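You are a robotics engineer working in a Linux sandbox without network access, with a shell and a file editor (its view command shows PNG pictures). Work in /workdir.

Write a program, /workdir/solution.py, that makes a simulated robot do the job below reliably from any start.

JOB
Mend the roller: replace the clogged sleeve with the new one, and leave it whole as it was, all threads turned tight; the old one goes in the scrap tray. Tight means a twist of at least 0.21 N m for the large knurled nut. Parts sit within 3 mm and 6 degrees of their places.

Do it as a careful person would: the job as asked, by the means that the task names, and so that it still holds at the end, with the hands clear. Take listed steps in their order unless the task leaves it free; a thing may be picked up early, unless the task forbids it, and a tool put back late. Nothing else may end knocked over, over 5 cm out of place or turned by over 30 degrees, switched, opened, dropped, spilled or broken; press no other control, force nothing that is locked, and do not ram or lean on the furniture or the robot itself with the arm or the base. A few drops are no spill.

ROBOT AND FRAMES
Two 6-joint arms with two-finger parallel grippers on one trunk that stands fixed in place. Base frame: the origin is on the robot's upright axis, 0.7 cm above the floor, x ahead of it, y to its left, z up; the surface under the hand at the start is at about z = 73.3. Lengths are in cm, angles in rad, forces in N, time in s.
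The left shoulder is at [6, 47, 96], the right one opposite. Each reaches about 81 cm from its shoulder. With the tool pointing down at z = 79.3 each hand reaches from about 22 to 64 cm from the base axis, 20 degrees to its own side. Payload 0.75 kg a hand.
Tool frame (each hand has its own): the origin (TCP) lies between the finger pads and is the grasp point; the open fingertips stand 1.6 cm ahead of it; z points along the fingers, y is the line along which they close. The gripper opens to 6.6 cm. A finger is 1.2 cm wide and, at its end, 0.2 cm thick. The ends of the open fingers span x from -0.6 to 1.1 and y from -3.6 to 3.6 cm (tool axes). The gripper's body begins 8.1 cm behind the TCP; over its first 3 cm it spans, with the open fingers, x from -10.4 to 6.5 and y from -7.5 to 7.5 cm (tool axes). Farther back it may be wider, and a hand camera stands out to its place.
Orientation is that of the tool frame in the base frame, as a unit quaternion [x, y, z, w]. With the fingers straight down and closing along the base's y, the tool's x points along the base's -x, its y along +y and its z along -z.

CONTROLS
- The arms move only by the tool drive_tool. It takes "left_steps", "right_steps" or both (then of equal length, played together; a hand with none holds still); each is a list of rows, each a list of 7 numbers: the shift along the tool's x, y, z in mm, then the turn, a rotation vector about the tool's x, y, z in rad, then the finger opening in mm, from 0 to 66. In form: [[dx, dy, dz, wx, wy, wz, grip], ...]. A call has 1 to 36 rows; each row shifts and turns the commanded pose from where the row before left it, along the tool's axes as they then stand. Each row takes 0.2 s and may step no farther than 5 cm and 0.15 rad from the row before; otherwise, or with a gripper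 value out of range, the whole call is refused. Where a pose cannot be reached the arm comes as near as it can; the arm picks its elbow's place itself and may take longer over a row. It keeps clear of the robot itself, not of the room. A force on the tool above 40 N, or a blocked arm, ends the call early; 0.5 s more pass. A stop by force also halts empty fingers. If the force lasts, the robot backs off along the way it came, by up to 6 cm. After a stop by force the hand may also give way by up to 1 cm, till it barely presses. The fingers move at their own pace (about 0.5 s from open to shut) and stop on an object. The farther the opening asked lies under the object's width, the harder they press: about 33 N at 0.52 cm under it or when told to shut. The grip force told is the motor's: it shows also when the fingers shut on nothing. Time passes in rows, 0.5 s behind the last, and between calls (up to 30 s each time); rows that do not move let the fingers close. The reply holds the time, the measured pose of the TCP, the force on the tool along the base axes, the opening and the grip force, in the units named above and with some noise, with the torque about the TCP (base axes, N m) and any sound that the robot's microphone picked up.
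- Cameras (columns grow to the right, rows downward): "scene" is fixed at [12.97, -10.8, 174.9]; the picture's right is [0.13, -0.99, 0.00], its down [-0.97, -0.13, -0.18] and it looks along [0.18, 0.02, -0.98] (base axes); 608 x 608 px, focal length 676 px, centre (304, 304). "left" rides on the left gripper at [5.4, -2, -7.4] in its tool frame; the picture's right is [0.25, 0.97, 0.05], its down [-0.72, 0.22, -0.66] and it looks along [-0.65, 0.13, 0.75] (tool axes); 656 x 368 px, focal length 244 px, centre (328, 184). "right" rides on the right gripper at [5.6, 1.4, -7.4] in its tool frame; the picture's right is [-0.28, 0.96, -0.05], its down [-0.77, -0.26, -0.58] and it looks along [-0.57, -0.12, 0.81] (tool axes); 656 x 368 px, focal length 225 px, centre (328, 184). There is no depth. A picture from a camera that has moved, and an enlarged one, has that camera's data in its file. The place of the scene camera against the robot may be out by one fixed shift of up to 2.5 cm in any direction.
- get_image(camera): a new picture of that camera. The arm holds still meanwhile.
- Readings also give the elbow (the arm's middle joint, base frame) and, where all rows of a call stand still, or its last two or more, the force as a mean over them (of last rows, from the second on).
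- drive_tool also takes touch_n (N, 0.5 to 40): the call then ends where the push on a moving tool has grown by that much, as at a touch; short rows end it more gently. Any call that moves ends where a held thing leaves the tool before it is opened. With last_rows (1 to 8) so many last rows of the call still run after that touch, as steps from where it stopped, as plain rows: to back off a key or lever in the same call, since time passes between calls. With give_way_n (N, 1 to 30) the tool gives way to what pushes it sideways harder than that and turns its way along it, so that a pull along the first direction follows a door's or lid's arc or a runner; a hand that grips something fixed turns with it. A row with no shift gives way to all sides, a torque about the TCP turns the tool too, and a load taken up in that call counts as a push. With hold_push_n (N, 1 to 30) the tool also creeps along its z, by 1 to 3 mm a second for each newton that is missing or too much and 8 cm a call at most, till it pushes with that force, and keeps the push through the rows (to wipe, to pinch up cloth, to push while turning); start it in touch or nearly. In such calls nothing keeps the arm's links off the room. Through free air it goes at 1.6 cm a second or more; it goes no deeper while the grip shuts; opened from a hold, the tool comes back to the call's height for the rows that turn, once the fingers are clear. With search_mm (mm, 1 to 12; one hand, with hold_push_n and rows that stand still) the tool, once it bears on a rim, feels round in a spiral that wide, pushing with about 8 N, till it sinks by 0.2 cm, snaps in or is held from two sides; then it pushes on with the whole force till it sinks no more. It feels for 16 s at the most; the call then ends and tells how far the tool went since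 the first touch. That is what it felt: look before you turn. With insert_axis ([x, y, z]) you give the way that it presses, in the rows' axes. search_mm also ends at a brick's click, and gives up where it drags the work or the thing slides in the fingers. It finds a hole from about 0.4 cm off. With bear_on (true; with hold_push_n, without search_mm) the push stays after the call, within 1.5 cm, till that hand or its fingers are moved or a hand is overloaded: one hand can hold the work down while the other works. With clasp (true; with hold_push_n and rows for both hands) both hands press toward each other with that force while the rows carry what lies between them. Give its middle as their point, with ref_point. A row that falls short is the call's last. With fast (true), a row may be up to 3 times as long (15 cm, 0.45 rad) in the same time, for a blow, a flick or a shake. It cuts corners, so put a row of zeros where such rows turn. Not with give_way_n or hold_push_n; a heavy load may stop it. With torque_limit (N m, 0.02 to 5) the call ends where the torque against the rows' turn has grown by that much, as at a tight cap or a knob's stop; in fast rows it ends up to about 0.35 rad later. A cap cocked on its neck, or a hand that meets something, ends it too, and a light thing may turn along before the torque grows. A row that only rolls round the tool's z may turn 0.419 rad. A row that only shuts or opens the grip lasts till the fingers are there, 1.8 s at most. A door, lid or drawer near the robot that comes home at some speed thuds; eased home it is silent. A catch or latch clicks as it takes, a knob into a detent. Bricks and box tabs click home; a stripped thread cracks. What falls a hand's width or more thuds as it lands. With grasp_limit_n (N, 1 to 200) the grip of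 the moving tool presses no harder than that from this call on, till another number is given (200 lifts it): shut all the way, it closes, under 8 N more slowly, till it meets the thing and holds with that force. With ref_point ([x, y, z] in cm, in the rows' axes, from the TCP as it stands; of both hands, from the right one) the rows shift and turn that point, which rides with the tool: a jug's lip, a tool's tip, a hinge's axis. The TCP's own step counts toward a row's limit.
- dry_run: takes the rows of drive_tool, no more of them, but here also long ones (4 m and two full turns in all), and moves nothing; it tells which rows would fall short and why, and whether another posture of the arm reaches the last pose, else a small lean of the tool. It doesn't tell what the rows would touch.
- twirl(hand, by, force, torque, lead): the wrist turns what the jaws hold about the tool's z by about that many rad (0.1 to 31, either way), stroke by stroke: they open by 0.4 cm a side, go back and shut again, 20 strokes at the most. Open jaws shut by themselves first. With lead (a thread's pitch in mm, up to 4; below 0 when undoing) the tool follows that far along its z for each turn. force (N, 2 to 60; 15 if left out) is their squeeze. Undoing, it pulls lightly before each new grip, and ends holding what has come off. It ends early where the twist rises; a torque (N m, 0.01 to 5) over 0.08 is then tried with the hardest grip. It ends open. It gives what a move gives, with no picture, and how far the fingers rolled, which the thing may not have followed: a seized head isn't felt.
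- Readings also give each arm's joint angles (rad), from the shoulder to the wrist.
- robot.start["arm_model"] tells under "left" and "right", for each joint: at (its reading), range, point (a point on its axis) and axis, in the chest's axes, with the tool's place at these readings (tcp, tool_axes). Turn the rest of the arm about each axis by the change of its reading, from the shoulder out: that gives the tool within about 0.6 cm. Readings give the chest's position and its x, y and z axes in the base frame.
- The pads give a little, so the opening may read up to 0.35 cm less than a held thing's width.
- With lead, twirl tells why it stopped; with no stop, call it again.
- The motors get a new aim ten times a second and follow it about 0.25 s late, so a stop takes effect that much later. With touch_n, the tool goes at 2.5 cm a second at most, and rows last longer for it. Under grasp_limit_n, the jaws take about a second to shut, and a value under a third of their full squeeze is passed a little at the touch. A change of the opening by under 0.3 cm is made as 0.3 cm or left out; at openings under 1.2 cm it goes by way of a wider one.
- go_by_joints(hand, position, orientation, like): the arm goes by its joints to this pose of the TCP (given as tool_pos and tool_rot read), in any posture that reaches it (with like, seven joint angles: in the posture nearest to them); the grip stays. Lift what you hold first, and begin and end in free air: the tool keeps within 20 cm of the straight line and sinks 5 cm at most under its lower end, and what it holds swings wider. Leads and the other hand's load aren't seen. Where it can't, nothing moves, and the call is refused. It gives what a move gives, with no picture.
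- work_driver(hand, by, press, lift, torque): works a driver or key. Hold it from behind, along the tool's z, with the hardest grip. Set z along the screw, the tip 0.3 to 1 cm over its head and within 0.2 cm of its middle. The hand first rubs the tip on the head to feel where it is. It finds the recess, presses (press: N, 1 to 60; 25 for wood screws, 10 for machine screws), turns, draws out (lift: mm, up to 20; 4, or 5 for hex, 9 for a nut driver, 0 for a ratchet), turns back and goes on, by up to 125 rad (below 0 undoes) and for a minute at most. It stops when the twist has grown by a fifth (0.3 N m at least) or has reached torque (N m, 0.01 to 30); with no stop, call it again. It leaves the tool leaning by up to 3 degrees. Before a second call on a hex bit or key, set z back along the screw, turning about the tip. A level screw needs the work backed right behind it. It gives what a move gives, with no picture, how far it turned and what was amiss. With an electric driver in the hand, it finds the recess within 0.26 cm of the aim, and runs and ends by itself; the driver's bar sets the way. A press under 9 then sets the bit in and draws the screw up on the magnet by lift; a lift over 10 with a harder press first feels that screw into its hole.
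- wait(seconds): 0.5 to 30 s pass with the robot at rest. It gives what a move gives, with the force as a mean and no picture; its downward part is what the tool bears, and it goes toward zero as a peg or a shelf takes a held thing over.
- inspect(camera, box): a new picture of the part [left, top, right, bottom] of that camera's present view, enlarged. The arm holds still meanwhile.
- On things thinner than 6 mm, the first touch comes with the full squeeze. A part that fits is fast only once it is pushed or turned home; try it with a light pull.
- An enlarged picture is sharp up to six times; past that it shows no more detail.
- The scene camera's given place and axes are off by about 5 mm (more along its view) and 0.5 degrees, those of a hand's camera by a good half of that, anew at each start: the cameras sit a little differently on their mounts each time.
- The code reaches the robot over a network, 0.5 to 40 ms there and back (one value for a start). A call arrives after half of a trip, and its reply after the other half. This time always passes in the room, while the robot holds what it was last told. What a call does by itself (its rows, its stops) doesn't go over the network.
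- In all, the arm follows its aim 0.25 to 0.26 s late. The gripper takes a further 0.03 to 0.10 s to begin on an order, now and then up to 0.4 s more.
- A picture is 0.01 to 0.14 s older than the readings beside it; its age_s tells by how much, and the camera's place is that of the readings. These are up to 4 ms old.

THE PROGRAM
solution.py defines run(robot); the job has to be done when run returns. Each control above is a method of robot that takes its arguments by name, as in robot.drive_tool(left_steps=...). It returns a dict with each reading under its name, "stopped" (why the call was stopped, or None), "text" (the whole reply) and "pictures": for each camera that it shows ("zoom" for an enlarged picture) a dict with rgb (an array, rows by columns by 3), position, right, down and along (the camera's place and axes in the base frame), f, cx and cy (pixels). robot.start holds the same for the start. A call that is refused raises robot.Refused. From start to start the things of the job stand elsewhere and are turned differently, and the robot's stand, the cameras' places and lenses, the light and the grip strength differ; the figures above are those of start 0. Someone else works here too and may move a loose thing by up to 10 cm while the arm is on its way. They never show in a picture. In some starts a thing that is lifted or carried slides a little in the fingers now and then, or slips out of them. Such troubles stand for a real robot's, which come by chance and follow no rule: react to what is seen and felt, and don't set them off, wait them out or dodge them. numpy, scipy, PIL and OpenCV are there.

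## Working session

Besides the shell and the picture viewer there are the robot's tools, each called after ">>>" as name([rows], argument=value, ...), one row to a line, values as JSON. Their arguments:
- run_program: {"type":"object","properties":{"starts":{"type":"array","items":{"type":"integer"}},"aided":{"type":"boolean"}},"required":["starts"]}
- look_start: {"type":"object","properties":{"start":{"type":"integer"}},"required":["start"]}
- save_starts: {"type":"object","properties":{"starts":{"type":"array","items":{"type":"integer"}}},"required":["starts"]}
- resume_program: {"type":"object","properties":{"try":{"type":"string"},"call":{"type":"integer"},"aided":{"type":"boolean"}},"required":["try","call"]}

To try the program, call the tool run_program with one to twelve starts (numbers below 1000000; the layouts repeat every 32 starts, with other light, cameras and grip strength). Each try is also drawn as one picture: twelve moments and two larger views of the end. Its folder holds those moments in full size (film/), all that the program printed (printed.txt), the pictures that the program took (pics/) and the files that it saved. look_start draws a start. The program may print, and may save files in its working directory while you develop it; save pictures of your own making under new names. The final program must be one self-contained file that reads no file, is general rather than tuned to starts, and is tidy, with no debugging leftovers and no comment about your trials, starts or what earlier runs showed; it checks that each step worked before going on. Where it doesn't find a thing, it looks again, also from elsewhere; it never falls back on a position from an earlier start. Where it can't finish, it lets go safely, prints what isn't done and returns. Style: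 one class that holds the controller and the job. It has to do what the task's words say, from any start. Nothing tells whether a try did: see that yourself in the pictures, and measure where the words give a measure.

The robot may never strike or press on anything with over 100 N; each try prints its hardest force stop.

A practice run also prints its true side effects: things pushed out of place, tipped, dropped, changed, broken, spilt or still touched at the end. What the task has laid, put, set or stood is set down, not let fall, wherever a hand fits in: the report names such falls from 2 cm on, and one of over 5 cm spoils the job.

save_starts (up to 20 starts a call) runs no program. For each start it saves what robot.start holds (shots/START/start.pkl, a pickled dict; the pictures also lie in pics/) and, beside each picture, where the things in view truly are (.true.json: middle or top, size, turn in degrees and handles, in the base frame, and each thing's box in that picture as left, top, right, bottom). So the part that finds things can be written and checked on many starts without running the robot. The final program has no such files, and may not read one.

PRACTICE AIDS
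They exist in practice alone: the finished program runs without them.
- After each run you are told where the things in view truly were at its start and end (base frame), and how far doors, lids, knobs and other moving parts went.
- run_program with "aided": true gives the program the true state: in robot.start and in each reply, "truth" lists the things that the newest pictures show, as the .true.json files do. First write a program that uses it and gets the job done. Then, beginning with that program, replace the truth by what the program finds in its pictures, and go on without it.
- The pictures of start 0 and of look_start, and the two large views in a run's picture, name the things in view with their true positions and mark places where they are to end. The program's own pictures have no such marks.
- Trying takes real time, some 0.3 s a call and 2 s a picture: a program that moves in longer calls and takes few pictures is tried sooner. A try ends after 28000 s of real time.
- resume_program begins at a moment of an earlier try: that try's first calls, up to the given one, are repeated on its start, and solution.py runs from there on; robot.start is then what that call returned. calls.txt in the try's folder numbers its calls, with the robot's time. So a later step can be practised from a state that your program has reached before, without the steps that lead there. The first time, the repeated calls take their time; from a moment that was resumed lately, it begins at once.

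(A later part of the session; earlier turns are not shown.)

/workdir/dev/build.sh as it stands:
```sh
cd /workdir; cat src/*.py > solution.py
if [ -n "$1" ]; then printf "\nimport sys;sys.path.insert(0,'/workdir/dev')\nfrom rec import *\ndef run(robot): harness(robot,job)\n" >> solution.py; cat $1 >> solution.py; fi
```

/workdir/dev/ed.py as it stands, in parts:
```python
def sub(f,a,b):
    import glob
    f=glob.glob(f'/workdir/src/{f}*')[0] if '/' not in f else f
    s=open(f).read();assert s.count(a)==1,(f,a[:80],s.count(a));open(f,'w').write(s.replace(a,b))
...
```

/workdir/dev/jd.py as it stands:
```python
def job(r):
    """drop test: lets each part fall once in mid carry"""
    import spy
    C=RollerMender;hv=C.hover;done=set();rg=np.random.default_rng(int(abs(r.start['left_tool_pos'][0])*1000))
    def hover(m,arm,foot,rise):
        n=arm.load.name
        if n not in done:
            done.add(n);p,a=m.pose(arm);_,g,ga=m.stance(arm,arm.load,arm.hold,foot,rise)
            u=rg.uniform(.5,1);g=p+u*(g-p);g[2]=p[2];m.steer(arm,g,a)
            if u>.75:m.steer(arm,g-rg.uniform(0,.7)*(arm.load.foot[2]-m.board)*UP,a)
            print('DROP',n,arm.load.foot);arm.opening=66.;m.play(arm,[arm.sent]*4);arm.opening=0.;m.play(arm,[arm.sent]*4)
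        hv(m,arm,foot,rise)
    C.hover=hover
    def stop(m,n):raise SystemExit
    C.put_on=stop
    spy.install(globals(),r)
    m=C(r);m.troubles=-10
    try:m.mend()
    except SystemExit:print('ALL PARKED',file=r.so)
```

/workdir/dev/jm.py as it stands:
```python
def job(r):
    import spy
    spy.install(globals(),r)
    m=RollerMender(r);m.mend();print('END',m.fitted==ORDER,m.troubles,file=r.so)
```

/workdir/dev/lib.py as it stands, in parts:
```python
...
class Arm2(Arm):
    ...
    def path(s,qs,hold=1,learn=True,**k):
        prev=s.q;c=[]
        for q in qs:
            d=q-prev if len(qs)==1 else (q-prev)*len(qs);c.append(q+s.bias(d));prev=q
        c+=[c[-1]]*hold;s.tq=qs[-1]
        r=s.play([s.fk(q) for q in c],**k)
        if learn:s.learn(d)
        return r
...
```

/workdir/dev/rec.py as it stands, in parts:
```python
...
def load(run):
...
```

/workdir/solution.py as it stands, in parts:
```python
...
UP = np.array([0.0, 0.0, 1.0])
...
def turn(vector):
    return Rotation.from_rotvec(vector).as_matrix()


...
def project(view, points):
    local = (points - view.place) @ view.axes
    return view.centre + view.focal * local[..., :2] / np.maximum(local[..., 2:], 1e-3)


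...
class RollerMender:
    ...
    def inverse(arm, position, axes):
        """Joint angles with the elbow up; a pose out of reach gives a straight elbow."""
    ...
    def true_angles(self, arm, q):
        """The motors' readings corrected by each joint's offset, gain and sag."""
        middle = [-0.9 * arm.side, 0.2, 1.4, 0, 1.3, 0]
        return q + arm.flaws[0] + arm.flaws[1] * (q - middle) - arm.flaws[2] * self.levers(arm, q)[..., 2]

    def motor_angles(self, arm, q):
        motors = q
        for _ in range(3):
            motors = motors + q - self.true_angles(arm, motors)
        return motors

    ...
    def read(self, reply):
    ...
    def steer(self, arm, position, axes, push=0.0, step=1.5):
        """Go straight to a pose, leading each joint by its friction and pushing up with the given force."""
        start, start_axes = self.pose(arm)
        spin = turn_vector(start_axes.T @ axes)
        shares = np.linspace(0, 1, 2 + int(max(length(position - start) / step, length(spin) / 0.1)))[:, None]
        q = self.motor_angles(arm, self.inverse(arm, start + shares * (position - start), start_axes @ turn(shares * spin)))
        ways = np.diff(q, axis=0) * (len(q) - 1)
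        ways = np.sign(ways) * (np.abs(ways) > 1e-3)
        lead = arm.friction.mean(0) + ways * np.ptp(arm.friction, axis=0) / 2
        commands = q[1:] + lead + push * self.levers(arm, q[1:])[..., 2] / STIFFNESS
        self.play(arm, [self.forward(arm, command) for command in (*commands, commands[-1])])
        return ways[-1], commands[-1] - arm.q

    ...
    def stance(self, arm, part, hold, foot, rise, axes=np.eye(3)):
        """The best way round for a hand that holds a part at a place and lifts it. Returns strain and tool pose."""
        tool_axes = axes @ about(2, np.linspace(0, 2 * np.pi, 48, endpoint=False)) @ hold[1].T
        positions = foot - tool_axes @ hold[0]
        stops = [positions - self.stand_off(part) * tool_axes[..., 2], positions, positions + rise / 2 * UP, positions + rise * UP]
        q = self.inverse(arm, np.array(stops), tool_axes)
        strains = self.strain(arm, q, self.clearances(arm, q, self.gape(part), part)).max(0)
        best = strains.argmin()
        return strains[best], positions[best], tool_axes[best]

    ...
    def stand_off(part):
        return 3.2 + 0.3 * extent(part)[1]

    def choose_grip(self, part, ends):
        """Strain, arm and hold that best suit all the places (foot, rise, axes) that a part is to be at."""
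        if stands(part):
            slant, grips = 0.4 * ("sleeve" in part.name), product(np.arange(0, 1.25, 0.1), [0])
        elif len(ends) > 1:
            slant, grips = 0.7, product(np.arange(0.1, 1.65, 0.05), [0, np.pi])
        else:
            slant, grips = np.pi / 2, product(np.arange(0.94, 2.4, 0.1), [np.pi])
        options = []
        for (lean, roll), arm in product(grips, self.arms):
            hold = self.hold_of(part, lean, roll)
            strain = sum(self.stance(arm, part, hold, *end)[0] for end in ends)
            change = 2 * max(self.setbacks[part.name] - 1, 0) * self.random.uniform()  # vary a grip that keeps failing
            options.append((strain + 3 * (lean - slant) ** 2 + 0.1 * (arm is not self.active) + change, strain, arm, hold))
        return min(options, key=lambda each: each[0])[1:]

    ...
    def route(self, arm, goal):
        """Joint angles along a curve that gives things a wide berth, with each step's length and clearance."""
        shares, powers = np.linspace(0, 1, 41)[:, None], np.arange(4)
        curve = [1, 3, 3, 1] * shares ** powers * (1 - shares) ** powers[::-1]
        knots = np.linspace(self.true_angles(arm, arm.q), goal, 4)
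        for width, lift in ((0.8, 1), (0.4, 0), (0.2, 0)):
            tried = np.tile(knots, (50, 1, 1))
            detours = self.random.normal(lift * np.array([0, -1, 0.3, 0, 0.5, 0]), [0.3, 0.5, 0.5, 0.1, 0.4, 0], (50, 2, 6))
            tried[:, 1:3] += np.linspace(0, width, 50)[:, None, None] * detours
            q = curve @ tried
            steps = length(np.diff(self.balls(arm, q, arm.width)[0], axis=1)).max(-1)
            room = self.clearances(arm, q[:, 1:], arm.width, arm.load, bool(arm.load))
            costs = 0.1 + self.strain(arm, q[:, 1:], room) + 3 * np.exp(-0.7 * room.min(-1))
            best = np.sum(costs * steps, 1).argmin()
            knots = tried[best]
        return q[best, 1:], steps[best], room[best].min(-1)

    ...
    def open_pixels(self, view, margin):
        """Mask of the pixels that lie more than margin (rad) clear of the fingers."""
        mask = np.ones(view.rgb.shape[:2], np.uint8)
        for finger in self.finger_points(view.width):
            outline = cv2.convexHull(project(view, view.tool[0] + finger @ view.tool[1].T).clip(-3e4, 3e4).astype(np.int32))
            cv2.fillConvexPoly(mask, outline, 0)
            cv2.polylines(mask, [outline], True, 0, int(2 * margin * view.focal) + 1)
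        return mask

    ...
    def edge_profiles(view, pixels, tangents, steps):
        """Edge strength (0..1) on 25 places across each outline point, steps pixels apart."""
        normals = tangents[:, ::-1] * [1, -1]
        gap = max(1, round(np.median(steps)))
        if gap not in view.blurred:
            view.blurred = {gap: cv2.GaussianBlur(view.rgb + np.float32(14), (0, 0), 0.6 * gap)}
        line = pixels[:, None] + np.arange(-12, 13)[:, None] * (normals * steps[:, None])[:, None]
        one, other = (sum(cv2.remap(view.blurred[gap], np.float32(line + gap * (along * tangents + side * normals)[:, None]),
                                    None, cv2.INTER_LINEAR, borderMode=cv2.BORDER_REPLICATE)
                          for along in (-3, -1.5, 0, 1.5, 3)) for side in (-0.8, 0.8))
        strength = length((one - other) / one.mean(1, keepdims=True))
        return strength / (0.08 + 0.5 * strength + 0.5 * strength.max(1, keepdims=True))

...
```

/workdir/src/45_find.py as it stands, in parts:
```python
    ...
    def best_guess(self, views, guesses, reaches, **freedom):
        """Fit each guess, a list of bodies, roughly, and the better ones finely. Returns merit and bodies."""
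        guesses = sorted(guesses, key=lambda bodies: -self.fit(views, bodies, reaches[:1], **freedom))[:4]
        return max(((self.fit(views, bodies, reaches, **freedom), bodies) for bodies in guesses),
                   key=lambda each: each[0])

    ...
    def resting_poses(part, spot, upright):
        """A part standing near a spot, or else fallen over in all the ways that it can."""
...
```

```bash
cd /workdir && sed -n 800,1130p solution.py
```

```text
    def likeness(self, views, name, height, earlier=()):
        """Map of how much the pictures show a thing's hue at a height, and differ from earlier ones if given."""
        total, count = np.zeros(MAP_SHAPE, np.float32), np.full(MAP_SHAPE, 3.0 if earlier else 0.5, np.float32)
        leeway = np.maximum(0.35, np.abs(HUES[name]) / 2)
        for view, old_view in zip_longest(views, earlier):
            picture, shown = self.from_above(view, height)
            level = np.log(picture + np.float32(6))
            alike = np.exp(-length((level[..., ::2] - level[..., 1:2] - HUES[name]) / leeway) ** 2)
            if old_view:
                old_picture, was_shown = self.from_above(old_view, height)
                now, then = (cv2.GaussianBlur(np.log(each + np.float32(12)), (0, 0), 1) for each in (picture, old_picture))
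                change = now - now.clip(cv2.erode(then, np.ones((5, 5))), cv2.dilate(then, np.ones((5, 5))))
                alike, shown = (0.2 + alike) * np.tanh(2 * length(change)), shown * was_shown
            total += shown * alike
            count += shown
        return total / count

    def blobs(self, likeness, radius, count, possible=True):
        """The spots on the board's level where a map stands out most against its surroundings."""
        inner, outer = (cv2.blur(likeness, (int(width * radius / MAP_CELL),) * 2) for width in (1.7, 3.2))
        contrast = np.where(possible, inner - 0.8 * outer, -1)
        for _ in range(count):
            cell = cv2.minMaxLoc(contrast)[3]
            cv2.circle(contrast, cell, int((1 + radius) / MAP_CELL), -1, -1)
            yield map_points(np.array(cell, float), self.board)

    def best_guess(self, views, guesses, reaches, **freedom):
        """Fit each guess, a list of bodies, roughly, and the better ones finely. Returns merit and bodies."""
        guesses = sorted(guesses, key=lambda bodies: -self.fit(views, bodies, reaches[:1], **freedom))[:4]
        return max(((self.fit(views, bodies, reaches, **freedom), bodies) for bodies in guesses),
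                   key=lambda each: each[0])

    def accept(self, merit, bodies, least):
        """Take over fitted poses if the fit is good enough."""
        if merit >= least:
            for body in bodies:
                vars(self.things.setdefault(body.name, body)).update(vars(body))
        return merit >= least

    def rollers(self, spots):
        """Guesses of the roller standing at the spots, with and without a sleeve that is in doubt."""
        scale = self.things["axle"].size[2] if self.measured else 1.0
        stacks = [self.stack] + [[name] for name in self.doubtful if "sleeve" in name and not self.stack]
        return [[make_body(name, spot + ROUND[name][2] * scale * UP, scale) for name in ["axle", "lower disc", *stack]]
                for spot, stack in product(spots, stacks)]

    def find_frame(self, views, least=0.1):
        """Find the axle by the colours on it or around its last place, and the stand's direction by the red handle."""
        if self.measured:
            spots = [self.things["stand"].foot + [x, y, 0] for x, y in product(np.linspace(-10, 10, 9), repeat=2)]
        else:
            spots = self.blobs(self.likeness(views, "disc", self.board + 16)
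                               + self.likeness(views, "old sleeve", self.board + 9), 2.4, 4)
        merit, roller = self.best_guess(views, self.rollers(spots), (1.8, 0.8, 0.5), scale=0.04 * (not self.measured),
                                        shift=(0.8, 0.8, 0.1 if self.measured else 0.6))
        scale = roller[0].size[2]
        base = roller[0].foot - ROUND["axle"][2] * scale * UP
        ways = about(2, np.arange(0, 2 * np.pi, 0.03))
        cells = ((base + np.arange(8, 17, 0.5)[:, None, None] * ways[..., 0])[..., :2] - MAP_CORNER) / MAP_CELL
        handle = cv2.blur(self.likeness(views, "handle", base[2] + 10), (9, 9))
        way = ways[cv2.remap(handle, np.float32(cells[..., ::-1]), None, cv2.INTER_LINEAR).mean(0).argmax()]
        return self.accept(merit, roller + [make_body("stand", base, scale, way)], least)

    def find_tray(self, views):
        sizes = dict(scale=0.04, stretch=0.04)
        points = map_grid(self.board)
        possible = (inset(self.board_rim, points) > 2) & (distance(self.things["stand"], points) > 3)
        spots = self.blobs(self.likeness(views, "tray", self.board + 1), 6.0, 5, possible)
        guesses = [[make_body("tray", spot, axes=about(2, yaw))] for spot in spots for yaw in np.arange(0, 3.1, 0.39)]
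        rough = self.best_guess(views, guesses, (2.5, 1.2, 0.7), shift=(1, 1, 0), spin=0.2 * UP, **sizes)[1][0]
        guesses = [[make_body("tray", rough.foot + [x, y, 0], axes=about(2, yaw) @ rough.axes)]
                   for x, y, yaw in product(range(-2, 3), range(-2, 3), (0, np.pi / 2))]
        return self.accept(*self.best_guess(views, guesses, (1.1, 0.7, 0.7), shift=(0.5, 0.5, 0.1), spin=0.02 * UP,
                                            **sizes), 0.15)

    def find_sleeve(self, views):
        name = "new sleeve"
        likeness = sum(self.likeness(views, name, self.board + height) for height in (3, 8))
        spots = self.blobs(likeness, 2.7, 4, inset(self.board_rim, map_grid(self.board)) > -6)
        guesses = [[make_body(name, spot, self.things["axle"].size[2])] for spot in spots]
        return self.accept(*self.best_guess(views, guesses, (2.0, 0.8, 0.5), shift=(1, 1, 0.3)), 0.15)

    def find_board(self, views):
        """Find the outline of the board under the stand: first as a whole, then edge by edge."""
        stand = self.things["stand"]
        freedom = dict(shift=(1.5, 1.5, 0), spin=0.05 * UP, scale=0.03, stretch=0.03)
        guesses = [[make_body("board", stand.foot + stand.axes @ [x, y, 0], axes=about(2, yaw) @ stand.axes)]
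                   for x, y, yaw in product((-4, 0), np.linspace(-7.5, 7.5, 6), np.linspace(-0.3, 0.3, 5))]
        merit, (board,) = self.best_guess(views, guesses, (3.5, 2.0, 1.0), **freedom)
        for way, side in product(np.eye(3)[:2], (-1, 1)):
            guesses = [[make_body("board", board.foot + side * step * board.axes @ way,
                                  board.size + step * way / (way @ RIMS["board"]), board.axes)]
                       for step in np.linspace(-3, 3, 13)]
            merit, (board,) = self.best_guess(views, guesses, (1.0,), **freedom)
        self.board_rim = board if merit > 0.1 else None
        return self.board_rim

    def look_over(self):
        """Calibrate the arms, and find the things of the job and places for setting parts down."""
        self.use(None)
        self.things = {}
        self.overview = views = self.survey(4.0 if self.overview else 0.0)
        if np.median(self.calibrate(views).reshape(2, -1), 1).min() < 15:
            raise RuntimeError("the pictures of the bench do not agree")
        if not all(find(views) for find in (self.find_frame, self.find_board, self.find_sleeve, self.find_tray)):
            raise RuntimeError("the roller, its board, the new sleeve and the tray are not all in sight")
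        stand, rim = self.things["stand"], self.board_rim
        self.board = stand.foot[2]
        points = map_grid(self.board)[::13, ::13]
        toward_leaflet = (points - rim.foot) @ rim.axes[:, 1] * np.sign(rim.foot @ rim.axes[:, 1])
        self.spots = points[(inset(rim, points) > 4) & (toward_leaflet < 6) & (distance(stand, points) < 16)]

    # ------------------------------------------------------------------ close looks

    def frame(self):
        return [self.things[name] for name in ["axle", "lower disc", "stand", *self.stack]]

    def seat(self, name):
        """Where a part's foot belongs, and how far it rises to be clear of the axle."""
        axle = self.things["axle"]
        height = (ROUND[name][2] - ROUND["axle"][2]) * axle.size[2]
        return axle.foot + height * UP, extent(axle)[1] - height + 1.2

    def track(self, views, bodies, least=0.18, **freedom):
        """Fit bodies that are about where they were thought to be."""
        tries = [[copy(body) for body in bodies] for _ in range(3)]
        merits = [self.fit(views, each, (reach, 0.3, 0.2), **freedom) for each, reach in zip(tries, (1.4, 0.8, 0.4))]
        return self.accept(max(merits), tries[np.argmax(merits)], least)

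    def observe(self, arm, part):
        """Look closely at a part or at the frame that it sits on."""
        radius, height = extent(part)
        view = self.snap(arm, part.foot + 0.8 * height * part.axes[:, 2], radius + 3)
        if part.name in self.stack and part.name != "nut":
            found = self.track([view], self.frame(), 0.13, shift=0.4)
        else:
            found = self.track([view], [part], shift=0.4, spin=0.1 * (abs(part.axes[2, 2]) < 0.9))
        if not found:
            raise RuntimeError(f"the {part.name} is not where it was")
        if part.name in self.stack:
            for body in self.frame():
                body.foot = np.r_[part.foot[:2], body.foot[2]]

    def check_hold(self, arm):
        """See how the load sits in the fingers."""
        part = arm.load
        view = self.snap(arm, middle(part), length(extent(part)) + 1.5)
        position, axes = view.tool
        if not self.track([view], [part], 0.15, shift=(0.3, 0.02, 0.5), spin=(0, 0.08, 0), axes=axes):
            raise RuntimeError(f"the {part.name} sits askew in the fingers")
        arm.hold = (part.foot - position) @ axes, axes.T @ part.axes

    # ------------------------------------------------------------------ looking again

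    def revisit(self, view, *zoom):
        """Take a new picture from where an earlier one was taken."""
        self.use(view.arm)
        self.travel(view.arm, self.true_angles(view.arm, view.q))
        return self.snap(view.arm, *zoom)

    def in_turn(self, views):
        return sorted(views, key=lambda view: (view.arm is not self.active, view.arm.name))

    def look_at(self, name, point, radius):
        """Enlarged pictures of a place, from three overview postures that lie apart and have it in plain sight."""
        ring = point + 0.6 * radius * about(2, np.arange(8) * np.pi / 4)[..., 0]
        others = [body for body in self.things.values() if body.name != name and distance(body, point) > 0.5]
        chosen = []

        def hindrance(view):
            pixels = project(view, ring[None]).clip(-9, 9999).astype(np.float32)
            shown = cv2.remap(self.open_pixels(view, 0.04), pixels, None, cv2.INTER_NEAREST)[0] > 0
            for body in others:
                shown &= distance(body, np.linspace(ring, view.place, 30)).min(0) > 0
            repeats = sum(2 * np.exp(-length(view.place - other.place) / 3) for other in chosen)
            return length(point - view.place) / 60 - shown.mean() + repeats

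        for _ in range(3):
            chosen.append(min(self.overview, key=hindrance))
        return [self.revisit(view, point, radius) for view in self.in_turn(chosen)]

    @staticmethod
    def resting_poses(part, spot, upright):
        """A part standing near a spot, or else fallen over in all the ways that it can."""
        radius, height = extent(part)
        poses = [(0.0, 0.0)]
        if not upright:
            alike_ends = part.profile[0, 0] == part.profile[-1, 0]
            poses = list(product([np.pi / 2], 1.77 + np.arange(0, 3.1 if alike_ends else 6.2, 0.39)))
            if part.name in ("disc", "nut"):
                poses += [(np.pi, 0.0), *product([1.0], np.arange(0, 6.2, 0.52))]
        for (tilt, yaw), slide in product(poses, (-3, 0, 3) if height > 3 * radius and not upright else [0]):
            axes = about(2, yaw) @ about(1, tilt)
            body = make_body(part.name, spot + (slide - height / 2) * axes[:, 2], part.size[2], axes)
            body.foot += (spot[2] - lowest(body)) * UP
            yield [body]

    def recognise(self, part, spot):
        """See whether a part rests near a spot, and how."""
        radius, height = extent(part)
        views = self.look_at(part.name, spot + height / 3 * UP, radius + 2 + height / 3)
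        found = []
        for upright in (True, False):
            merit, bodies = self.best_guess(views, self.resting_poses(part, spot, upright), (0.8 + height / 5, 0.6, 0.4),
                                            shift=(0.8, 0.8, 0.4), spin=0.1 * (not upright))
            sunk = self.board - lowest(bodies[0])
            found.append(((merit + 0.02 * upright - 0.07 * max(sunk, 0)) * (abs(sunk) < 1.4), bodies))
        return self.accept(*max(found, key=lambda each: each[0]), 0.23)

    def is_in_place(self, name):
        """See whether a thing is where it is thought to be."""
        body = self.things[name]
        if name == "tray":
            views = self.look_at(name, body.foot + UP, 10)
            return self.accept(*self.best_guess(views, [[copy(body)]], (1.2, 0.7), shift=(0.5, 0.5, 0.1)), 0.25)
        if name == "axle":
            stand, views = self.things["stand"], self.look_at(name, body.foot + (10 if self.stack else 4) * UP, 9)
            merit, roller = self.best_guess(views, self.rollers([stand.foot]), (1.2, 0.6, 0.4), shift=(0.5, 0.5, 0.1))
            base = np.r_[roller[0].foot[:2], stand.foot[2]]
            return self.accept(merit, roller + [make_body("stand", base, stand.size[2], stand.axes)], 0.12)
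        return self.recognise(body, np.r_[middle(body)[:2], self.board])

    def is_on_axle(self, name):
        """See whether a part has slid down the axle."""
        part = self.things[name]
        its_turn = len(self.stack) == (ORDER.index(name) if name in ORDER else 0)
        if not its_turn or distance(self.things["axle"], middle(part)) > 12:
            return False
        guess = make_body(name, self.seat(name)[0], part.size[2])
        views = self.look_at(name, middle(guess), 3 + extent(part)[1] / 2)
        return self.accept(*self.best_guess(views, [[guess]], (1.0, 0.6, 0.4), shift=(0.1, 0.1, 0.3)), 0.17)

    def search(self, name):
        """Go over the whole bench again for a thing."""
        earlier = self.in_turn(self.overview)
        views = [self.revisit(view) for view in earlier]
        if name in ("axle", "tray"):
            return self.find_tray(views) if name == "tray" else self.find_frame(views)
        part = self.things[name]
        radius, height = extent(part)
        level = self.board + min(radius, height / 2)
        likeness = self.likeness(views, name, level, earlier)
        for body in self.things.values():
            if body.profile is not None and body.name not in self.doubtful:
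                likeness[distance(body, map_grid(level)) < 0.7] = 0
        return any(self.recognise(part, spot) for spot in self.blobs(likeness, radius + 0.2, 5))

    def locate(self, name):
        """Make sure of a thing's place."""
        if name in GRIPS and self.is_on_axle(name):
            self.stack.append(name)
        elif not self.is_in_place(name) and not self.search(name):
            raise RuntimeError(f"the {name} is nowhere in sight")
        self.doubtful.remove(name)


    # ------------------------------------------------------------------ handling parts

    def use(self, arm):
        """Only one arm is over the board at a time."""
        if self.active and self.active is not arm:
            self.travel(self.active, self.rest_pose(self.active))
        self.active = arm

    def approach(self, arm, part, hold, rise):
        """Bring the open fingers in front of a part and look at it. Returns the tool's axes in the part's."""
        self.part = part
        self.use(arm)
        self.open_fingers(arm, 6.6)
        _, position, axes = self.stance(arm, part, hold, part.foot, rise, part.axes)
        self.travel(arm, self.inverse(arm, position - self.stand_off(part) * axes[:, 2], axes))
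        axes = part.axes.T @ axes
        self.observe(arm, part)
        return axes

    def grip(self, arm, part, hold, rise):
        """Close in on a part and take hold of it. Returns the tool's pose."""
        relative = self.approach(arm, part, hold, rise)
        axes = part.axes @ relative
        self.settle(arm, part.foot - axes @ hold[0] - (self.stand_off(part) - 2) * axes[:, 2], axes, 0.15)
        self.observe(arm, part)
        axes = part.axes @ relative
        position = part.foot - axes @ hold[0]
        arm.opening = 10 * self.gape(part)
        for height in (0.6, 0.3, 0.25, 0.2):
            self.settle(arm, position + height * UP, axes)
            if self.press(arm, position, axes, 5) > (-0.12 if part.name == "disc" else -0.4):
                break
        self.shut_fingers(arm, part)
        arm.load, arm.hold = part, ((part.foot - self.pose(arm)[0]) @ axes * [1, 0, 1], hold[1])
        return position, axes

    def heard(self, sound):
        return any(sound in line for line in self.sounds)

    def loosen_cap(self, arm, position, axes):
        """Pull harder and harder till the cap pops; where the frame comes along, a quick tug parts them."""
        self.sounds = []
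        if self.press(arm, position + 1.2 * UP, axes, 5) < 0.2:
            return True
        for force in np.arange(7.5, 31, 2.5):
            if not self.heard("pop") and self.pose(arm)[0][2] < position[2] + 0.5:
                self.steer(arm, position + 0.6 * UP, axes, force)
        for force in (50, 65):
            if not self.heard("pop"):
                self.steer(arm, position, axes, step=0.1)
                self.steer(arm, position, axes, force)
        return self.heard("pop")

    def draw_off(self, arm, position, axes, rise):
        """Pull the held part off the axle."""
        name = arm.load.name
        loose = name != "cap" or self.loosen_cap(arm, position, axes)
        if not loose or self.press(arm, position + 1.2 * UP, axes, 15) > 0.4 or arm.force[2] < -14:
            self.steer(arm, position, axes, step=0.1)
            if name == "nut":
                self.nut = "on its thread"
            raise RuntimeError(f"the {name} does not come off")
        self.stack.pop()
        if self.press(arm, position + rise * UP, axes, 12.5, step=0.3 + rise / 12) > 0.7:
            raise RuntimeError(f"the {name} catches on the axle")

    def whereabouts(self, part):
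        """A part's foot, how far it has to rise from there, and its axes."""
        return part.foot, self.seat(part.name)[1] if part.name in self.stack else 4.0, part.axes

    def fetch(self, part, end):
        """Pick up a part for a place; where no grip suits both, by way of a stop on the board."""
        if self.choose_grip(part, [self.whereabouts(part), end])[0] > 12:
            self.park(part.name)
        return self.pick_up(part, end)
```

```bash
cd /workdir && sed -n 1130,1470p solution.py
```

```text
        return self.pick_up(part, end)

    def pick_up(self, part, *ends):
        """Take a part off the axle or the board, with a grip that also suits the other places given."""
        rise = self.whereabouts(part)[1]
        strain, arm, hold = self.choose_grip(part, [self.whereabouts(part), *ends])
        if strain > 60:
            raise RuntimeError(f"no hand can get at the {part.name}")
        position, axes = self.grip(arm, part, hold, rise)
        if part.name in self.stack:
            self.draw_off(arm, position, axes, rise)
        else:
            self.steer(arm, position + rise * UP, axes, step=0.7)
        self.check_hold(arm)
        return arm

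    def hover(self, arm, foot, rise):
        """Carry the load upright to a height over a place."""
        strain, position, axes = self.stance(arm, arm.load, arm.hold, foot, rise)
        if strain > 60:
            raise RuntimeError(f"the {arm.load.name} cannot be brought to its place as it is held")
        self.travel(arm, self.inverse(arm, position + rise * UP, axes))

    def upright(self, arm, foot):
        """The tool's pose that holds the load upright with its foot at a place."""
        axes = Rotation.align_vectors(UP, arm.load.axes[:, 2])[0].as_matrix() @ self.pose(arm)[1]
        return foot - axes @ arm.hold[0], axes

    def back_off(self, arm, part):
        """Open the fingers and draw them away from a part."""
        self.open_fingers(arm, max(self.gape(part), arm.width + 0.8))
        position, axes = self.pose(arm)
        self.steer(arm, position - self.stand_off(part) * axes[:, 2], axes, step=0.7)
        self.open_fingers(arm, 6.6)

    def lower(self, arm, foot, leeway):
        """Lower the load till it stands, within leeway of the expected height, and let go of it."""
        part = arm.load
        position, axes = self.upright(arm, foot)
        self.settle(arm, position + leeway * UP, axes, 0.2)
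        if not 0.3 < self.press(arm, position - (leeway + 0.3) * UP, axes, 7.5) < 2 * leeway:
            self.spots = self.spots[length(self.spots - foot) > 2.5]
            raise RuntimeError(f"there is no level place under the {part.name}")
        self.back_off(arm, part)
        part.axes = np.eye(3)

    def set_down(self, arm, foot):
        part = arm.load
        self.hover(arm, foot, 4.5)
        self.check_hold(arm)
        self.lower(arm, foot, 1.6)
        self.observe(arm, part)

    def put_aside(self, arm):
        """Set the load on a free place: upright if the grip allows, else on its side with its top toward the arm."""
        if self.stance(arm, arm.load, arm.hold, self.choose_spot(arm), 4.5)[0] > 15:
            radius, height = extent(arm.load)
            axes = attitude(0.0, np.clip(np.arcsin(arm.hold[1][2, 2]), -0.65, 0.6), np.pi).T
            arm.hold = arm.hold[0] + height / 2 * arm.hold[1][:, 2] - radius * axes[:, 2], axes
        spot = self.choose_spot(arm)
        self.hover(arm, spot, 4.5)
        self.lower(arm, spot, 3.0)

    def feel_down(self, arm, seat, rise):
        """Lower the load along the axle. Where it catches, try again where the hole most likely is."""
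        name = arm.load.name
        play, step = (0.25, 0.8) if "sleeve" in name else (0.11, 0.4)
        holes = 1.3 * play * self.random.normal(size=(500, 3)) * [1, 1, 0]
        odds, offset, left = np.ones(len(holes)), np.zeros(3), rise - 1.2
        position, axes = self.upright(arm, seat)
        for _ in range(7):
            self.settle(arm, position + offset + (left + 0.5) * UP, axes, 0.06)
            left = self.press(arm, position + offset - 0.5 * UP, axes, 7.5, step) - 0.5
            if name != "nut" and 0.3 < left < rise - 2:
                left = self.press(arm, position + offset - 0.5 * UP, axes, 15) - 0.5
            if left < {"nut": 1.6, "cap": 0.5}.get(name, 0.8):
                return True
            odds[length((self.pose(arm)[0] - position - holes)[:, :2]) < play] *= 0.1
            offset = holes[np.argmax(odds @ (length(holes[:, None] - holes) < play))]
            self.press(arm, position + (left + 0.5) * UP, axes, 12.5)
        self.press(arm, position + rise * UP, axes, 12.5, 0.3 + rise / 12)
        return False

    def comes_up(self, arm):
        """Try with a light pull whether the gripped part is loose."""
        position, axes = self.pose(arm)
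        left = self.press(arm, position + 0.6 * UP, axes, 5)
        self.steer(arm, position, axes)
        return left < 0.2

    def push_home(self, arm):
        """Press the cap on, harder and harder, till it snaps."""
        position, axes = self.pose(arm)
        for force in np.arange(7.5, 33, 2.5):
            if self.heard("snap"):
                return
            self.steer(arm, position - 0.2 * UP, axes, -force)
        if self.comes_up(arm):
            raise RuntimeError("the cap does not snap on")

    # ------------------------------------------------------------------ the nut

    def nut_pose(self, arm, roll):
        """The tool around the nut, as upright as the arm's reach allows."""
        nut = self.things["nut"]
        for lean in np.arange(0, 0.25, 0.01):
            hold = self.hold_of(nut, lean, roll, 0.0)
            axes = about(2, self.heading(arm, nut.foot)) @ hold[1].T
            position = nut.foot - axes @ hold[0]
            if length(position - arm.tool * axes[:, 2] - arm.shoulder) < REACH:
                break
        return position, axes

    def nut_gap(self):
        return self.things["nut"].foot[2] - self.seat("nut")[0][2]

    def roll(self, arm, angle, **options):
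        """Turn the tool about its own axis. Returns the twist against that turn."""
        position, axes = arm.sent
        angles = np.linspace(0, angle, 2 + int(abs(angle) / 0.145))[1:]
        self.play(arm, [(position, axes @ spin) for spin in about(2, angles)], **options)
        return -np.sign(angle) * arm.twist

    def reach_nut(self):
        nut = self.things["nut"]
        arm = min(self.arms, key=lambda each: length(nut.foot - each.shoulder))
        self.approach(arm, nut, self.hold_of(nut, 0.3), 0)
        self.settle(arm, *self.nut_pose(arm, 0), 0.3)
        return arm, nut

    def wind_back(self, arm, roll):
        """Turn the open fingers to where a stroke begins and centre them on the nut."""
        nut = self.things["nut"]
        self.open_fingers(arm, self.gape(nut))
        self.roll(arm, roll - arm.q[5])
        self.observe(arm, nut)
        self.settle(arm, *self.nut_pose(arm, self.true_angles(arm, arm.q)[5]), 0.06)

    def leave_nut(self, arm):
        nut = self.things["nut"]
        self.open_fingers(arm, self.gape(nut))
        self.roll(arm, -arm.q[5])
        _, position, axes = self.stance(arm, nut, self.hold_of(nut, 0.3), nut.foot, 0)
        self.steer(arm, position - self.stand_off(nut) * axes[:, 2], axes)

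    def unscrew(self):
        """Turn the nut off its thread, with the hardest grip till it is seen to rise."""
        arm, nut = self.reach_nut()
        gaps = []
        for _ in range(16):
            self.wind_back(arm, 2.6)
            gaps.append(self.nut_gap())
            self.shut_fingers(arm, nut, 12 if gaps[-1] > gaps[0] + 0.06 else 200)
            self.roll(arm, -5.2)
            nut.foot = nut.foot + PITCH * 5.2 / (2 * np.pi) * UP
            if self.nut_gap() > 0.45:
                self.shut_fingers(arm, nut)
                if self.comes_up(arm):
                    self.nut = "free"
                    return self.leave_nut(arm)
        raise RuntimeError("the nut does not come off its thread")

    def twist_home(self, arm, idle):
        """Make one stroke in small steps and stop where the nut is tight. Returns whether it is."""
        twist, firm = 0.26, 0
        while arm.q[5] < 2.6:
            before = arm.q[5]
            twist = self.roll(arm, np.clip(0.8 * (0.35 - twist), 0.05, 0.22)) - idle
            firm += twist > 0.27
            if twist > 0.35 or firm > 3:
                return True
            if arm.q[5] - before < 0.005:
                break
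        return False

    def screw_on(self):
        """Run the nut down with a light grip, and turn it tight with the hardest."""
        arm, nut = self.reach_nut()
        self.nut = "on its thread"
        idle = np.median([self.roll(arm, 0.1) for _ in range(7)])
        for _ in range(20):
            self.wind_back(arm, -2.6)
            if self.nut_gap() > 0.35:
                self.shut_fingers(arm, nut, 12)
                self.roll(arm, 5.2, torque_limit=0.1)
                continue
            self.shut_fingers(arm, nut)
            if self.twist_home(arm, idle):
                self.nut = "tight"
                return self.leave_nut(arm)
        raise RuntimeError("the nut does not turn tight")

    # ------------------------------------------------------------------ the job

    def measure_roller(self):
        """Find the roller's size by close looks from three sides."""
        cap = self.things["cap"]
        _, arm, hold = self.choose_grip(cap, [(cap.foot, 0)])
        self.approach(arm, cap, hold, 0)
        views = []
        for angle in (-2.1, 2.1, 0.0):
            self.roll(arm, angle - arm.q[5])
            views.append(self.snap(arm, self.things["bush"].foot, 5))
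        if not self.track(views, self.frame(), 0.1, shift=0.3, scale=0.02):
            raise RuntimeError("the roller is not where it was")
        self.fit(views, [self.things["nut"]], (0.4, 0.2), shift=0.2 * UP)
        self.fit(views, self.frame(), (0.2, 0.15), shift=0.1, scale=0.01)
        self.things["new sleeve"].size = cap.size
        self.board = self.spots[:, 2] = self.things["stand"].foot[2]
        self.measured = True

    def park(self, name):
        """Stand a part on a free place of the board; a fallen one may have to be laid another way first."""
        part = self.things[name]
        ends = [] if stands(part) else [(self.spots[self.crowding(part).argmin()], 4.5)]
        if ends and self.choose_grip(part, [self.whereabouts(part), *ends])[0] > 15:
            self.put_aside(self.pick_up(part))
            if not self.is_in_place(name):
                raise RuntimeError(f"the {name} is not where it was laid")
        arm = self.pick_up(part, *ends)
        self.set_down(arm, self.choose_spot(arm))

    def strays(self):
        """Parts that are still needed and have fallen over or into the tray."""
        return [name for name in ORDER if name not in self.stack
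                and (not stands(self.things[name]) or distance(self.things["tray"], middle(self.things[name])) < 0)]

    def is_scrapped(self):
        sleeve = self.things["old sleeve"]
        return inset(self.things["tray"], middle(sleeve)) > 1.9 and middle(sleeve)[2] < self.board + 6.8

    def scrap(self):
        foot = self.things["tray"].foot + 0.45 * UP
        self.set_down(self.fetch(self.things["old sleeve"], (foot, 4.5)), foot)
        self.doubtful.append("tray")

    def put_on(self, name):
        part = self.things[name]
        arm = self.fetch(part, self.seat(name))
        seat, rise = self.seat(name)
        self.hover(arm, seat, rise + 1.5)
        self.check_hold(arm)
        self.sounds = []
        for _ in range(3):
            self.settle(arm, *self.upright(arm, seat + (rise + 0.3) * UP), 0.3)
            if self.stack:
                self.track([self.snap(arm, seat + 2 * UP, 4.5)], self.frame(), 0.13, shift=(0.3, 0.3, 0.1))
            self.check_hold(arm)
            seat, rise = self.seat(name)
            if self.feel_down(arm, seat, rise):
                break
        else:
            raise RuntimeError(f"the {name} does not go on")
        if name == "cap":
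            self.push_home(arm)
        self.back_off(arm, part)
        part.foot, part.axes = np.r_[seat[:2], (part.foot if name == "nut" else seat)[2]], np.eye(3)
        self.stack.append(name)
        self.observe(arm, part)
        self.fitted.append(name)

    def next_step(self):
        """Do the next thing that is left to do. Returns True when all is done."""
        if self.part:
            self.free_hand()
        elif not len(self.spots):
            self.look_over()
        elif self.doubtful:
            self.locate(self.doubtful[0])
        elif not self.measured:
            self.measure_roller()
        elif self.strays():
            self.park(self.strays()[0])
        elif self.stack[-1:] == ["nut"] and not self.fitted and self.nut != "free":
            self.unscrew()
        elif "old sleeve" in self.stack[:-1]:
            self.park(self.stack[-1])
        elif not self.is_scrapped():
            self.scrap()
        elif "nut" in self.fitted and self.nut != "tight":
            self.screw_on()
        elif self.fitted != ORDER:
            self.put_on(ORDER[len(self.fitted)])
        else:
            self.use(None)
            return True
        self.part = None

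    def free_hand(self):
        """After trouble: set down what is held, draw back, and note what has to be looked at again."""
        arm, part = self.active, self.part
        if arm.load and part.name not in self.stack:
            position, axes = self.pose(arm)
            seat, rise = self.seat(part.name)
            on_axle = length((part.foot - seat)[:2]) < 2.5
            self.press(arm, position + max((seat[2] + rise - part.foot[2]) * on_axle, 2) * UP, axes, 12.5, 1.0)
            self.put_aside(arm)
        else:
            self.back_off(arm, part)
        self.part = None
        self.setbacks[part.name] += 1
        if self.stack[-1:] == [part.name] and part.name not in self.fitted:
            self.stack.pop()
        self.doubtful = ["axle", "tray"] + [part.name] * (part.name not in self.stack)

    def let_go(self):
        """Lower the load onto whatever lies under it and open the fingers."""
        arm = self.active
        position, axes = self.pose(arm)
        if arm.load:
            self.press(arm, np.r_[position[:2], self.table], axes, 5, 0.6)
        self.back_off(arm, self.part)

    def attempt(self, action, *arguments):
        """Run an action and tell of trouble. Returns its result, or None."""
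        try:
            return action(*arguments)
        except (RuntimeError, ValueError, cv2.error, self.robot.Refused) as trouble:
            print(f"Trouble: {trouble}.")
            self.troubles += 1

    def mend(self):
        for _ in range(120):
            if self.attempt(self.next_step):
                return print("The roller is mended, and the old sleeve is in the scrap tray.")
            if self.troubles > 11:
                break
        for _ in range(3):
            if self.part:
                self.attempt(self.free_hand)
        if self.part:
            self.attempt(self.let_go)
        self.attempt(self.use, None)
        undone = [f"fit the {name}" for name in ORDER[len(self.fitted):]] + ["tighten the nut"] * (self.nut != "tight")
        undone += ["scrap the old sleeve"] * (not self.measured or not self.is_scrapped())
        print("Not done:", ", ".join(undone) or "draw the hands back")


def run(robot):
    RollerMender(robot).mend()
```

```bash
cd /workdir && awk 'length>120{print FILENAME": "FNR": "length}' src/*.py; tail -c 200 src/45_find.py | cat -A | tail -4; head -3 src/60_job.py | cat -A; cat dev/ed.py
```

```text
src/20_move.py: 43: 124
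src/25_plan.py: 50: 131
src/25_plan.py: 77: 123
src/25_plan.py: 99: 124
src/30_camera.py: 53: 124
src/35_edges.py: 11: 125
src/45_find.py: 14: 123
src/45_find.py: 207: 121
            raise RuntimeError(f"the {name} is nowhere in sight")$
        self.doubtful.remove(name)$
$
$
    # ------------------------------------------------------------------ handling parts$
$
    def use(self, arm):$
def sub(f,a,b):
    import glob
    f=glob.glob(f'/workdir/src/{f}*')[0] if '/' not in f else f
    s=open(f).read();assert s.count(a)==1,(f,a[:80],s.count(a));open(f,'w').write(s.replace(a,b))
def between(f,a,b,new):
    import glob
    f=glob.glob(f'/workdir/src/{f}*')[0];s=open(f).read();i=s.index(a);j=s.index(b,i);open(f,'w').write(s[:i]+new+s[j:])
```

```bash
cd /workdir && cat dev/seg.py; python3 dev/seg.py 036_start65 165 182 nut | cut -c1-220
```

```text
# seg.py RUN_startS from to [name]: log lines with the true pose of one part
import sys,re,pickle,numpy as np
d='runs/'+sys.argv[1];a,b=int(sys.argv[2]),int(sys.argv[3]);nm=sys.argv[4] if len(sys.argv)>4 else '?'
L=pickle.load(open(d+'/log.pkl','rb'));cur=0;last=None;stops=0
for l in open(d+'/out.txt'):
    l=l.rstrip();m=re.search(r'#(\d+)(?:\+(\d+))?',l)
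    if m:cur=int(m[1])+int(m[2] or 0)
    if not a<=cur<=b or l.startswith(('Trouble','>locate axle','>locate tray')) or '(tray)' in l:continue
    if ' ! ' in l and 'stopped' in l:
        stops+=1
        if stops>3:continue
    T=[(t['centre'],t['tilt']) for t in L[min(cur,len(L))-1][2].get('truth') or [] if nm in t['name'] and not(nm=='disc' and t['tilt']<20 and 78.8<t['centre'][2]<82.5 and len(sys.argv)<6)]
    print(re.sub(r' +',' ',re.sub(r' s[01]\.\d+| t\d+\.\d','',l))[:135],T if T and T!=last else '');last=T or last
 settle left [46.53 6.7 93.64] 0.06 = #162+3 e[-0.6 0.4 -0.3] F[-12. 12. -3.] w4.53 [([46.5, 6.9, 93.0], 0)]
 shut_fingers left nut 12 = #165+2 w2.83 10N 
 roll left -5.20 =0.15 #167+1 q-2.60 T0.15 w2.83 [([46.5, 6.9, 93.1], 0)]
 shut_fingers left nut = #168+1 w2.78 32N 
 ! 175 263.9 stopped in row 2 (left hand): the force on the tool passed its limit at 40 N (the readings are from after the stop); the c 
 press RAISED the left arm was stopped 
unscrew RAISED the left arm was stopped 
>free_hand #176 [([46.3, 7.2, 93.4], 1)]
```

```bash
cd /workdir && python3 - <<'E'
import pickle,numpy as np
L=pickle.load(open('runs/036_start65/log.pkl','rb'))
for i in range(160,177):
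    n,a,r=L[i][:3]
    T=[(t['name'][:8],t['centre']) for t in r.get('truth') or [] if 'nut' in t['name']]
    print(i+1,n,str(a.get('left_steps'))[:90],r.get('left_tool_pos'),r.get('left_wrist_force'),r.get('left_joint angles'),T)
E
```

```text
161 wait None [46.5, 7.08, 93.79] [12.5, -13.2, 3.3] [0.78, 0.848, 0.0, 0.644, -0.007, 1.623, -2.594] [('large kn', [46.5, 6.9, 93.0])]
162 inspect None None None None [('large kn', [46.5, 6.9, 93.0])]
163 drive_tool [[-1.0, 2.6, 5.5, 0.01, -0.004, 0.001, 45.65133536132501], [-0.0, 0.0, -0.0, 0.0, -0.0, 0. [46.46, 7.03, 93.76] [-6.5, 6.4, -1.8] [0.782, 0.848, 0.0, 0.644, -0.009, 1.623, -2.594] [('large kn', [46.5, 6.9, 93.0])]
164 drive_tool [[1.8, -2.8, -0.9, 0.002, -0.0, -0.005, 45.65133536132501], [0.0, 0.0, -0.0, 0.0, -0.0, -0 [46.45, 7.08, 93.92] [-13.6, 11.8, -3.0] [0.782, 0.848, 0.0, 0.639, -0.01, 1.63, -2.594] [('large kn', [46.5, 6.9, 93.0])]
165 drive_tool [[0.4, 0.1, -0.2, 0.001, 0.0, -0.0, 45.65133536132501], [-0.0, -0.0, 0.0, -0.0, 0.0, -0.0, [46.45, 7.08, 93.92] [-12.5, 11.8, -3.4] [0.782, 0.848, 0.0, 0.639, -0.01, 1.63, -2.594] [('large kn', [46.5, 6.9, 93.0])]
166 drive_tool [[0.0, 0.0, 0.0, 0.0, 0.0, 0.0, 0.0]] [46.53, 7.0, 94.05] [9.1, -9.1, 7.3] [0.784, 0.864, 0.0, 0.604, -0.014, 1.651, -2.594] [('large kn', [46.5, 6.9, 93.0])]
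167 drive_tool [[0.0, 0.0, 0.0, 0.0, 0.0, 0.0, 0.0]] [46.53, 7.0, 94.04] [10.9, -11.4, 9.4] [0.784, 0.864, 0.0, 0.606, -0.014, 1.651, -2.594] [('large kn', [46.5, 6.9, 93.0])]
168 drive_tool [[0.0, 0.0, 0.0, -0.0, -0.0, -0.144, 0.0], [0.0, 0.0, 0.0, -0.0, -0.0, -0.145, 0.0], [0.0, [46.5, 6.97, 94.03] [11.8, -13.0, 8.8] [0.785, 0.86, 0.0, 0.613, -0.016, 1.646, 2.599] [('large kn', [46.5, 6.9, 93.1])]
169 drive_tool [[0.0, 0.0, 0.0, 0.0, 0.0, 0.0, 0.0]] [46.49, 6.98, 94.04] [-14.2, 15.4, -0.7] [0.785, 0.864, 0.0, 0.606, -0.016, 1.651, 2.601] [('large kn', [46.5, 6.9, 93.1])]
170 drive_tool [[1.0, 0.7, -4.0, -0.001, -0.004, 0.007, 0.0], [0.0, -0.0, 0.0, 0.0, 0.0, -0.0, 0.0]] [46.49, 6.98, 94.05] [-15.0, 15.5, -3.7] [0.785, 0.873, 0.0, 0.586, -0.016, 1.667, 2.602] [('large kn', [46.5, 6.9, 93.1])]
171 drive_tool [[0.3, -0.5, -16.3, 0.018, 0.029, 0.005, 0.0], [-0.0, 0.0, -0.0, -0.0, 0.0, -0.0, 0.0]] [46.49, 6.98, 94.04] [20.6, -20.7, -0.7] [0.785, 0.871, 0.0, 0.593, -0.016, 1.662, 2.599] [('large kn', [46.5, 6.9, 93.1])]
172 drive_tool [[1.4, -1.1, -11.2, 0.009, 0.016, -0.011, 0.0], [0.0, 0.0, 0.0, -0.0, -0.0, -0.0, 0.0]] [46.41, 7.08, 94.18] [-6.9, 6.9, -13.1] [0.785, 0.871, 0.0, 0.586, -0.016, 1.672, 2.599] [('large kn', [46.4, 7.0, 93.2])]
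173 drive_tool [[1.9, -1.0, 2.7, 0.003, 0.005, -0.0, 0.0], [0.0, -0.0, -0.0, -0.0, -0.0, -0.0, 0.0]] [46.51, 6.97, 94.09] [16.0, -15.4, -5.0] [0.784, 0.871, 0.0, 0.592, -0.014, 1.662, 2.602] [('large kn', [46.5, 6.9, 93.1])]
174 drive_tool [[-2.2, 0.3, -3.2, 0.0, -0.007, 0.01, 0.0], [-0.0, 0.0, -0.0, 0.0, -0.0, -0.0, 0.0]] [46.32, 7.17, 94.36] [-6.9, 5.8, -16.6] [0.785, 0.867, 0.0, 0.586, -0.016, 1.681, 2.602] [('large kn', [46.3, 7.1, 93.4])]
175 drive_tool [[1.8, 0.1, 11.3, -0.009, -0.008, 0.001, 0.0], [0.0, -0.0, 0.0, 0.0, 0.0, -0.0, 0.0]] [46.45, 7.04, 94.23] [-10.0, 9.9, -12.7] [0.785, 0.869, 0.0, 0.588, -0.016, 1.67, 2.602] [('large kn', [46.4, 7.0, 93.2])]
176 drive_tool [[-1.6, 0.7, -12.7, 0.006, 0.01, -0.001, 0.0], [0.0, -0.0, 0.0, -0.0, -0.0, 0.0, 0.0]] [46.27, 7.21, 94.5] [-7.6, 8.3, -7.0] [0.785, 0.874, 0.0, 0.571, -0.016, 1.696, 2.602] [('large kn', [46.3, 7.2, 93.4])]
177 drive_tool [[1.6, -1.4, -18.1, 0.019, 0.032, -0.002, 0.0], [0.0, 0.0, -0.0, -0.0, -0.0, -0.0, 0.0]] [46.1, 7.35, 94.78] [-19.5, 19.9, -18.8] [0.785, 0.874, 0.0, 0.56, -0.016, 1.716, 2.602] [('large kn', [46.1, 7.3, 93.7])]
```

```bash
cd /workdir && cp -r src dev/src_036 && python3 - <<'E'
import sys;sys.path.insert(0,'dev')
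from ed import *
s=open('src/45_find.py').read().rstrip('\n')+'\n\n';open('src/45_find.py','w').write(s)
sub('20','''        q = self.motor_angles(arm, self.inverse(arm, start + shares * (position - start), start_axes @ turn(shares * spin)))
''','''        path = start + shares * (position - start), start_axes @ turn(shares * spin)
        q = self.motor_angles(arm, self.inverse(arm, *path))
''')
sub('25','''        stops = [positions - self.stand_off(part) * tool_axes[..., 2], positions, positions + rise / 2 * UP, positions + rise * UP]
        q = self.inverse(arm, np.array(stops), tool_axes)
''','''        offsets = -self.stand_off(part) * tool_axes[..., 2], 0, rise / 2 * UP, rise * UP
        q = self.inverse(arm, np.array([positions + offset for offset in offsets]), tool_axes)
''')
sub('25','''            options.append((strain + 3 * (lean - slant) ** 2 + 0.1 * (arm is not self.active) + change, strain, arm, hold))
''','''            cost = strain + 3 * (lean - slant) ** 2 + 0.1 * (arm is not self.active) + change
            options.append((cost, strain, arm, hold))
''')
sub('25','''            detours = self.random.normal(lift * np.array([0, -1, 0.3, 0, 0.5, 0]), [0.3, 0.5, 0.5, 0.1, 0.4, 0], (50, 2, 6))
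''','''            upward = lift * np.array([0, -1, 0.3, 0, 0.5, 0])
            detours = self.random.normal(upward, [0.3, 0.5, 0.5, 0.1, 0.4, 0], (50, 2, 6))
''')
sub('30','''            outline = cv2.convexHull(project(view, view.tool[0] + finger @ view.tool[1].T).clip(-3e4, 3e4).astype(np.int32))
            cv2.fillConvexPoly(mask, outline, 0)
            cv2.polylines(mask, [outline], True, 0, int(2 * margin * view.focal) + 1)
''','''            corners = project(view, view.tool[0] + finger @ view.tool[1].T)
            hull = cv2.convexHull(corners.clip(-3e4, 3e4).astype(np.int32))
            cv2.fillConvexPoly(mask, hull, 0)
            cv2.polylines(mask, [hull], True, 0, int(2 * margin * view.focal) + 1)
''')
sub('35','''        one, other = (sum(cv2.remap(view.blurred[gap], np.float32(line + gap * (along * tangents + side * normals)[:, None]),
                                    None, cv2.INTER_LINEAR, borderMode=cv2.BORDER_REPLICATE)
                          for along in (-3, -1.5, 0, 1.5, 3)) for side in (-0.8, 0.8))
''','''
        def colours(along, across):
            places = np.float32(line + gap * (along * tangents + across * normals)[:, None])
            return cv2.remap(view.blurred[gap], places, None, cv2.INTER_LINEAR, borderMode=cv2.BORDER_REPLICATE)

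        one, other = (sum(colours(along, across) for along in (-3, -1.5, 0, 1.5, 3)) for across in (-0.8, 0.8))
''')
sub('45','''                now, then = (cv2.GaussianBlur(np.log(each + np.float32(12)), (0, 0), 1) for each in (picture, old_picture))
''','''                now, then = (cv2.GaussianBlur(np.log(each + np.float32(12)), (0, 0), 1)
                             for each in (picture, old_picture))
''')
sub('45','''            merit, bodies = self.best_guess(views, self.resting_poses(part, spot, upright), (0.8 + height / 5, 0.6, 0.4),
                                            shift=(0.8, 0.8, 0.4), spin=0.1 * (not upright))
''','''            guesses = self.resting_poses(part, spot, upright)
            merit, bodies = self.best_guess(views, guesses, (0.8 + height / 5, 0.6, 0.4), shift=(0.8, 0.8, 0.4),
                                            spin=0.1 * (not upright))
''')
sub('10','''        middle = [-0.9 * arm.side, 0.2, 1.4, 0, 1.3, 0]
        return q + arm.flaws[0] + arm.flaws[1] * (q - middle)''','''        usual = [-0.9 * arm.side, 0.2, 1.4, 0, 1.3, 0]
        return q + arm.flaws[0] + arm.flaws[1] * (q - usual)''')
E
sh dev/build.sh; awk 'length>120{print FILENAME": "FNR": "length}' solution.py; python3 -c "
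import ast,re
s=open('solution.py').read();t=ast.parse(s)
for n in ast.walk(t):
    if isinstance(n,ast.FunctionDef) and len(re.findall(r'\b'+n.name+r'\b',s))<2: print('unused',n.name)
for n in t.body:
    if isinstance(n,ast.Assign):
        for x in ast.walk(n.targets[0]):
            if isinstance(x,ast.Name) and len(re.findall(r'\b'+x.id+r'\b',s))<2: print('unused',x.id)
import solution
"; grep -n "open(\|truth\|pickle" solution.py
```

```text
unused ground
unused run
unused __init__
```

```bash
cd /workdir && python3 - <<'E'
import sys;sys.path.insert(0,'dev')
from ed import *
import glob,re
for f in glob.glob('src/*.py'):
    if 'def ground' in open(f).read():print(f)
E
grep -n "rays(" src/*.py; grep -ln "ground(\|rays(" dev/spy.py dev/jm.py dev/jd.py dev/rec.py
```

```text
src/00_head.py
src/00_head.py:100:def rays(view, pixels):
src/00_head.py:107:    ray = rays(view, pixels)
src/60_job.py:297:    def strays(self):
src/60_job.py:346:        elif self.strays():
src/60_job.py:347:            self.park(self.strays()[0])
```

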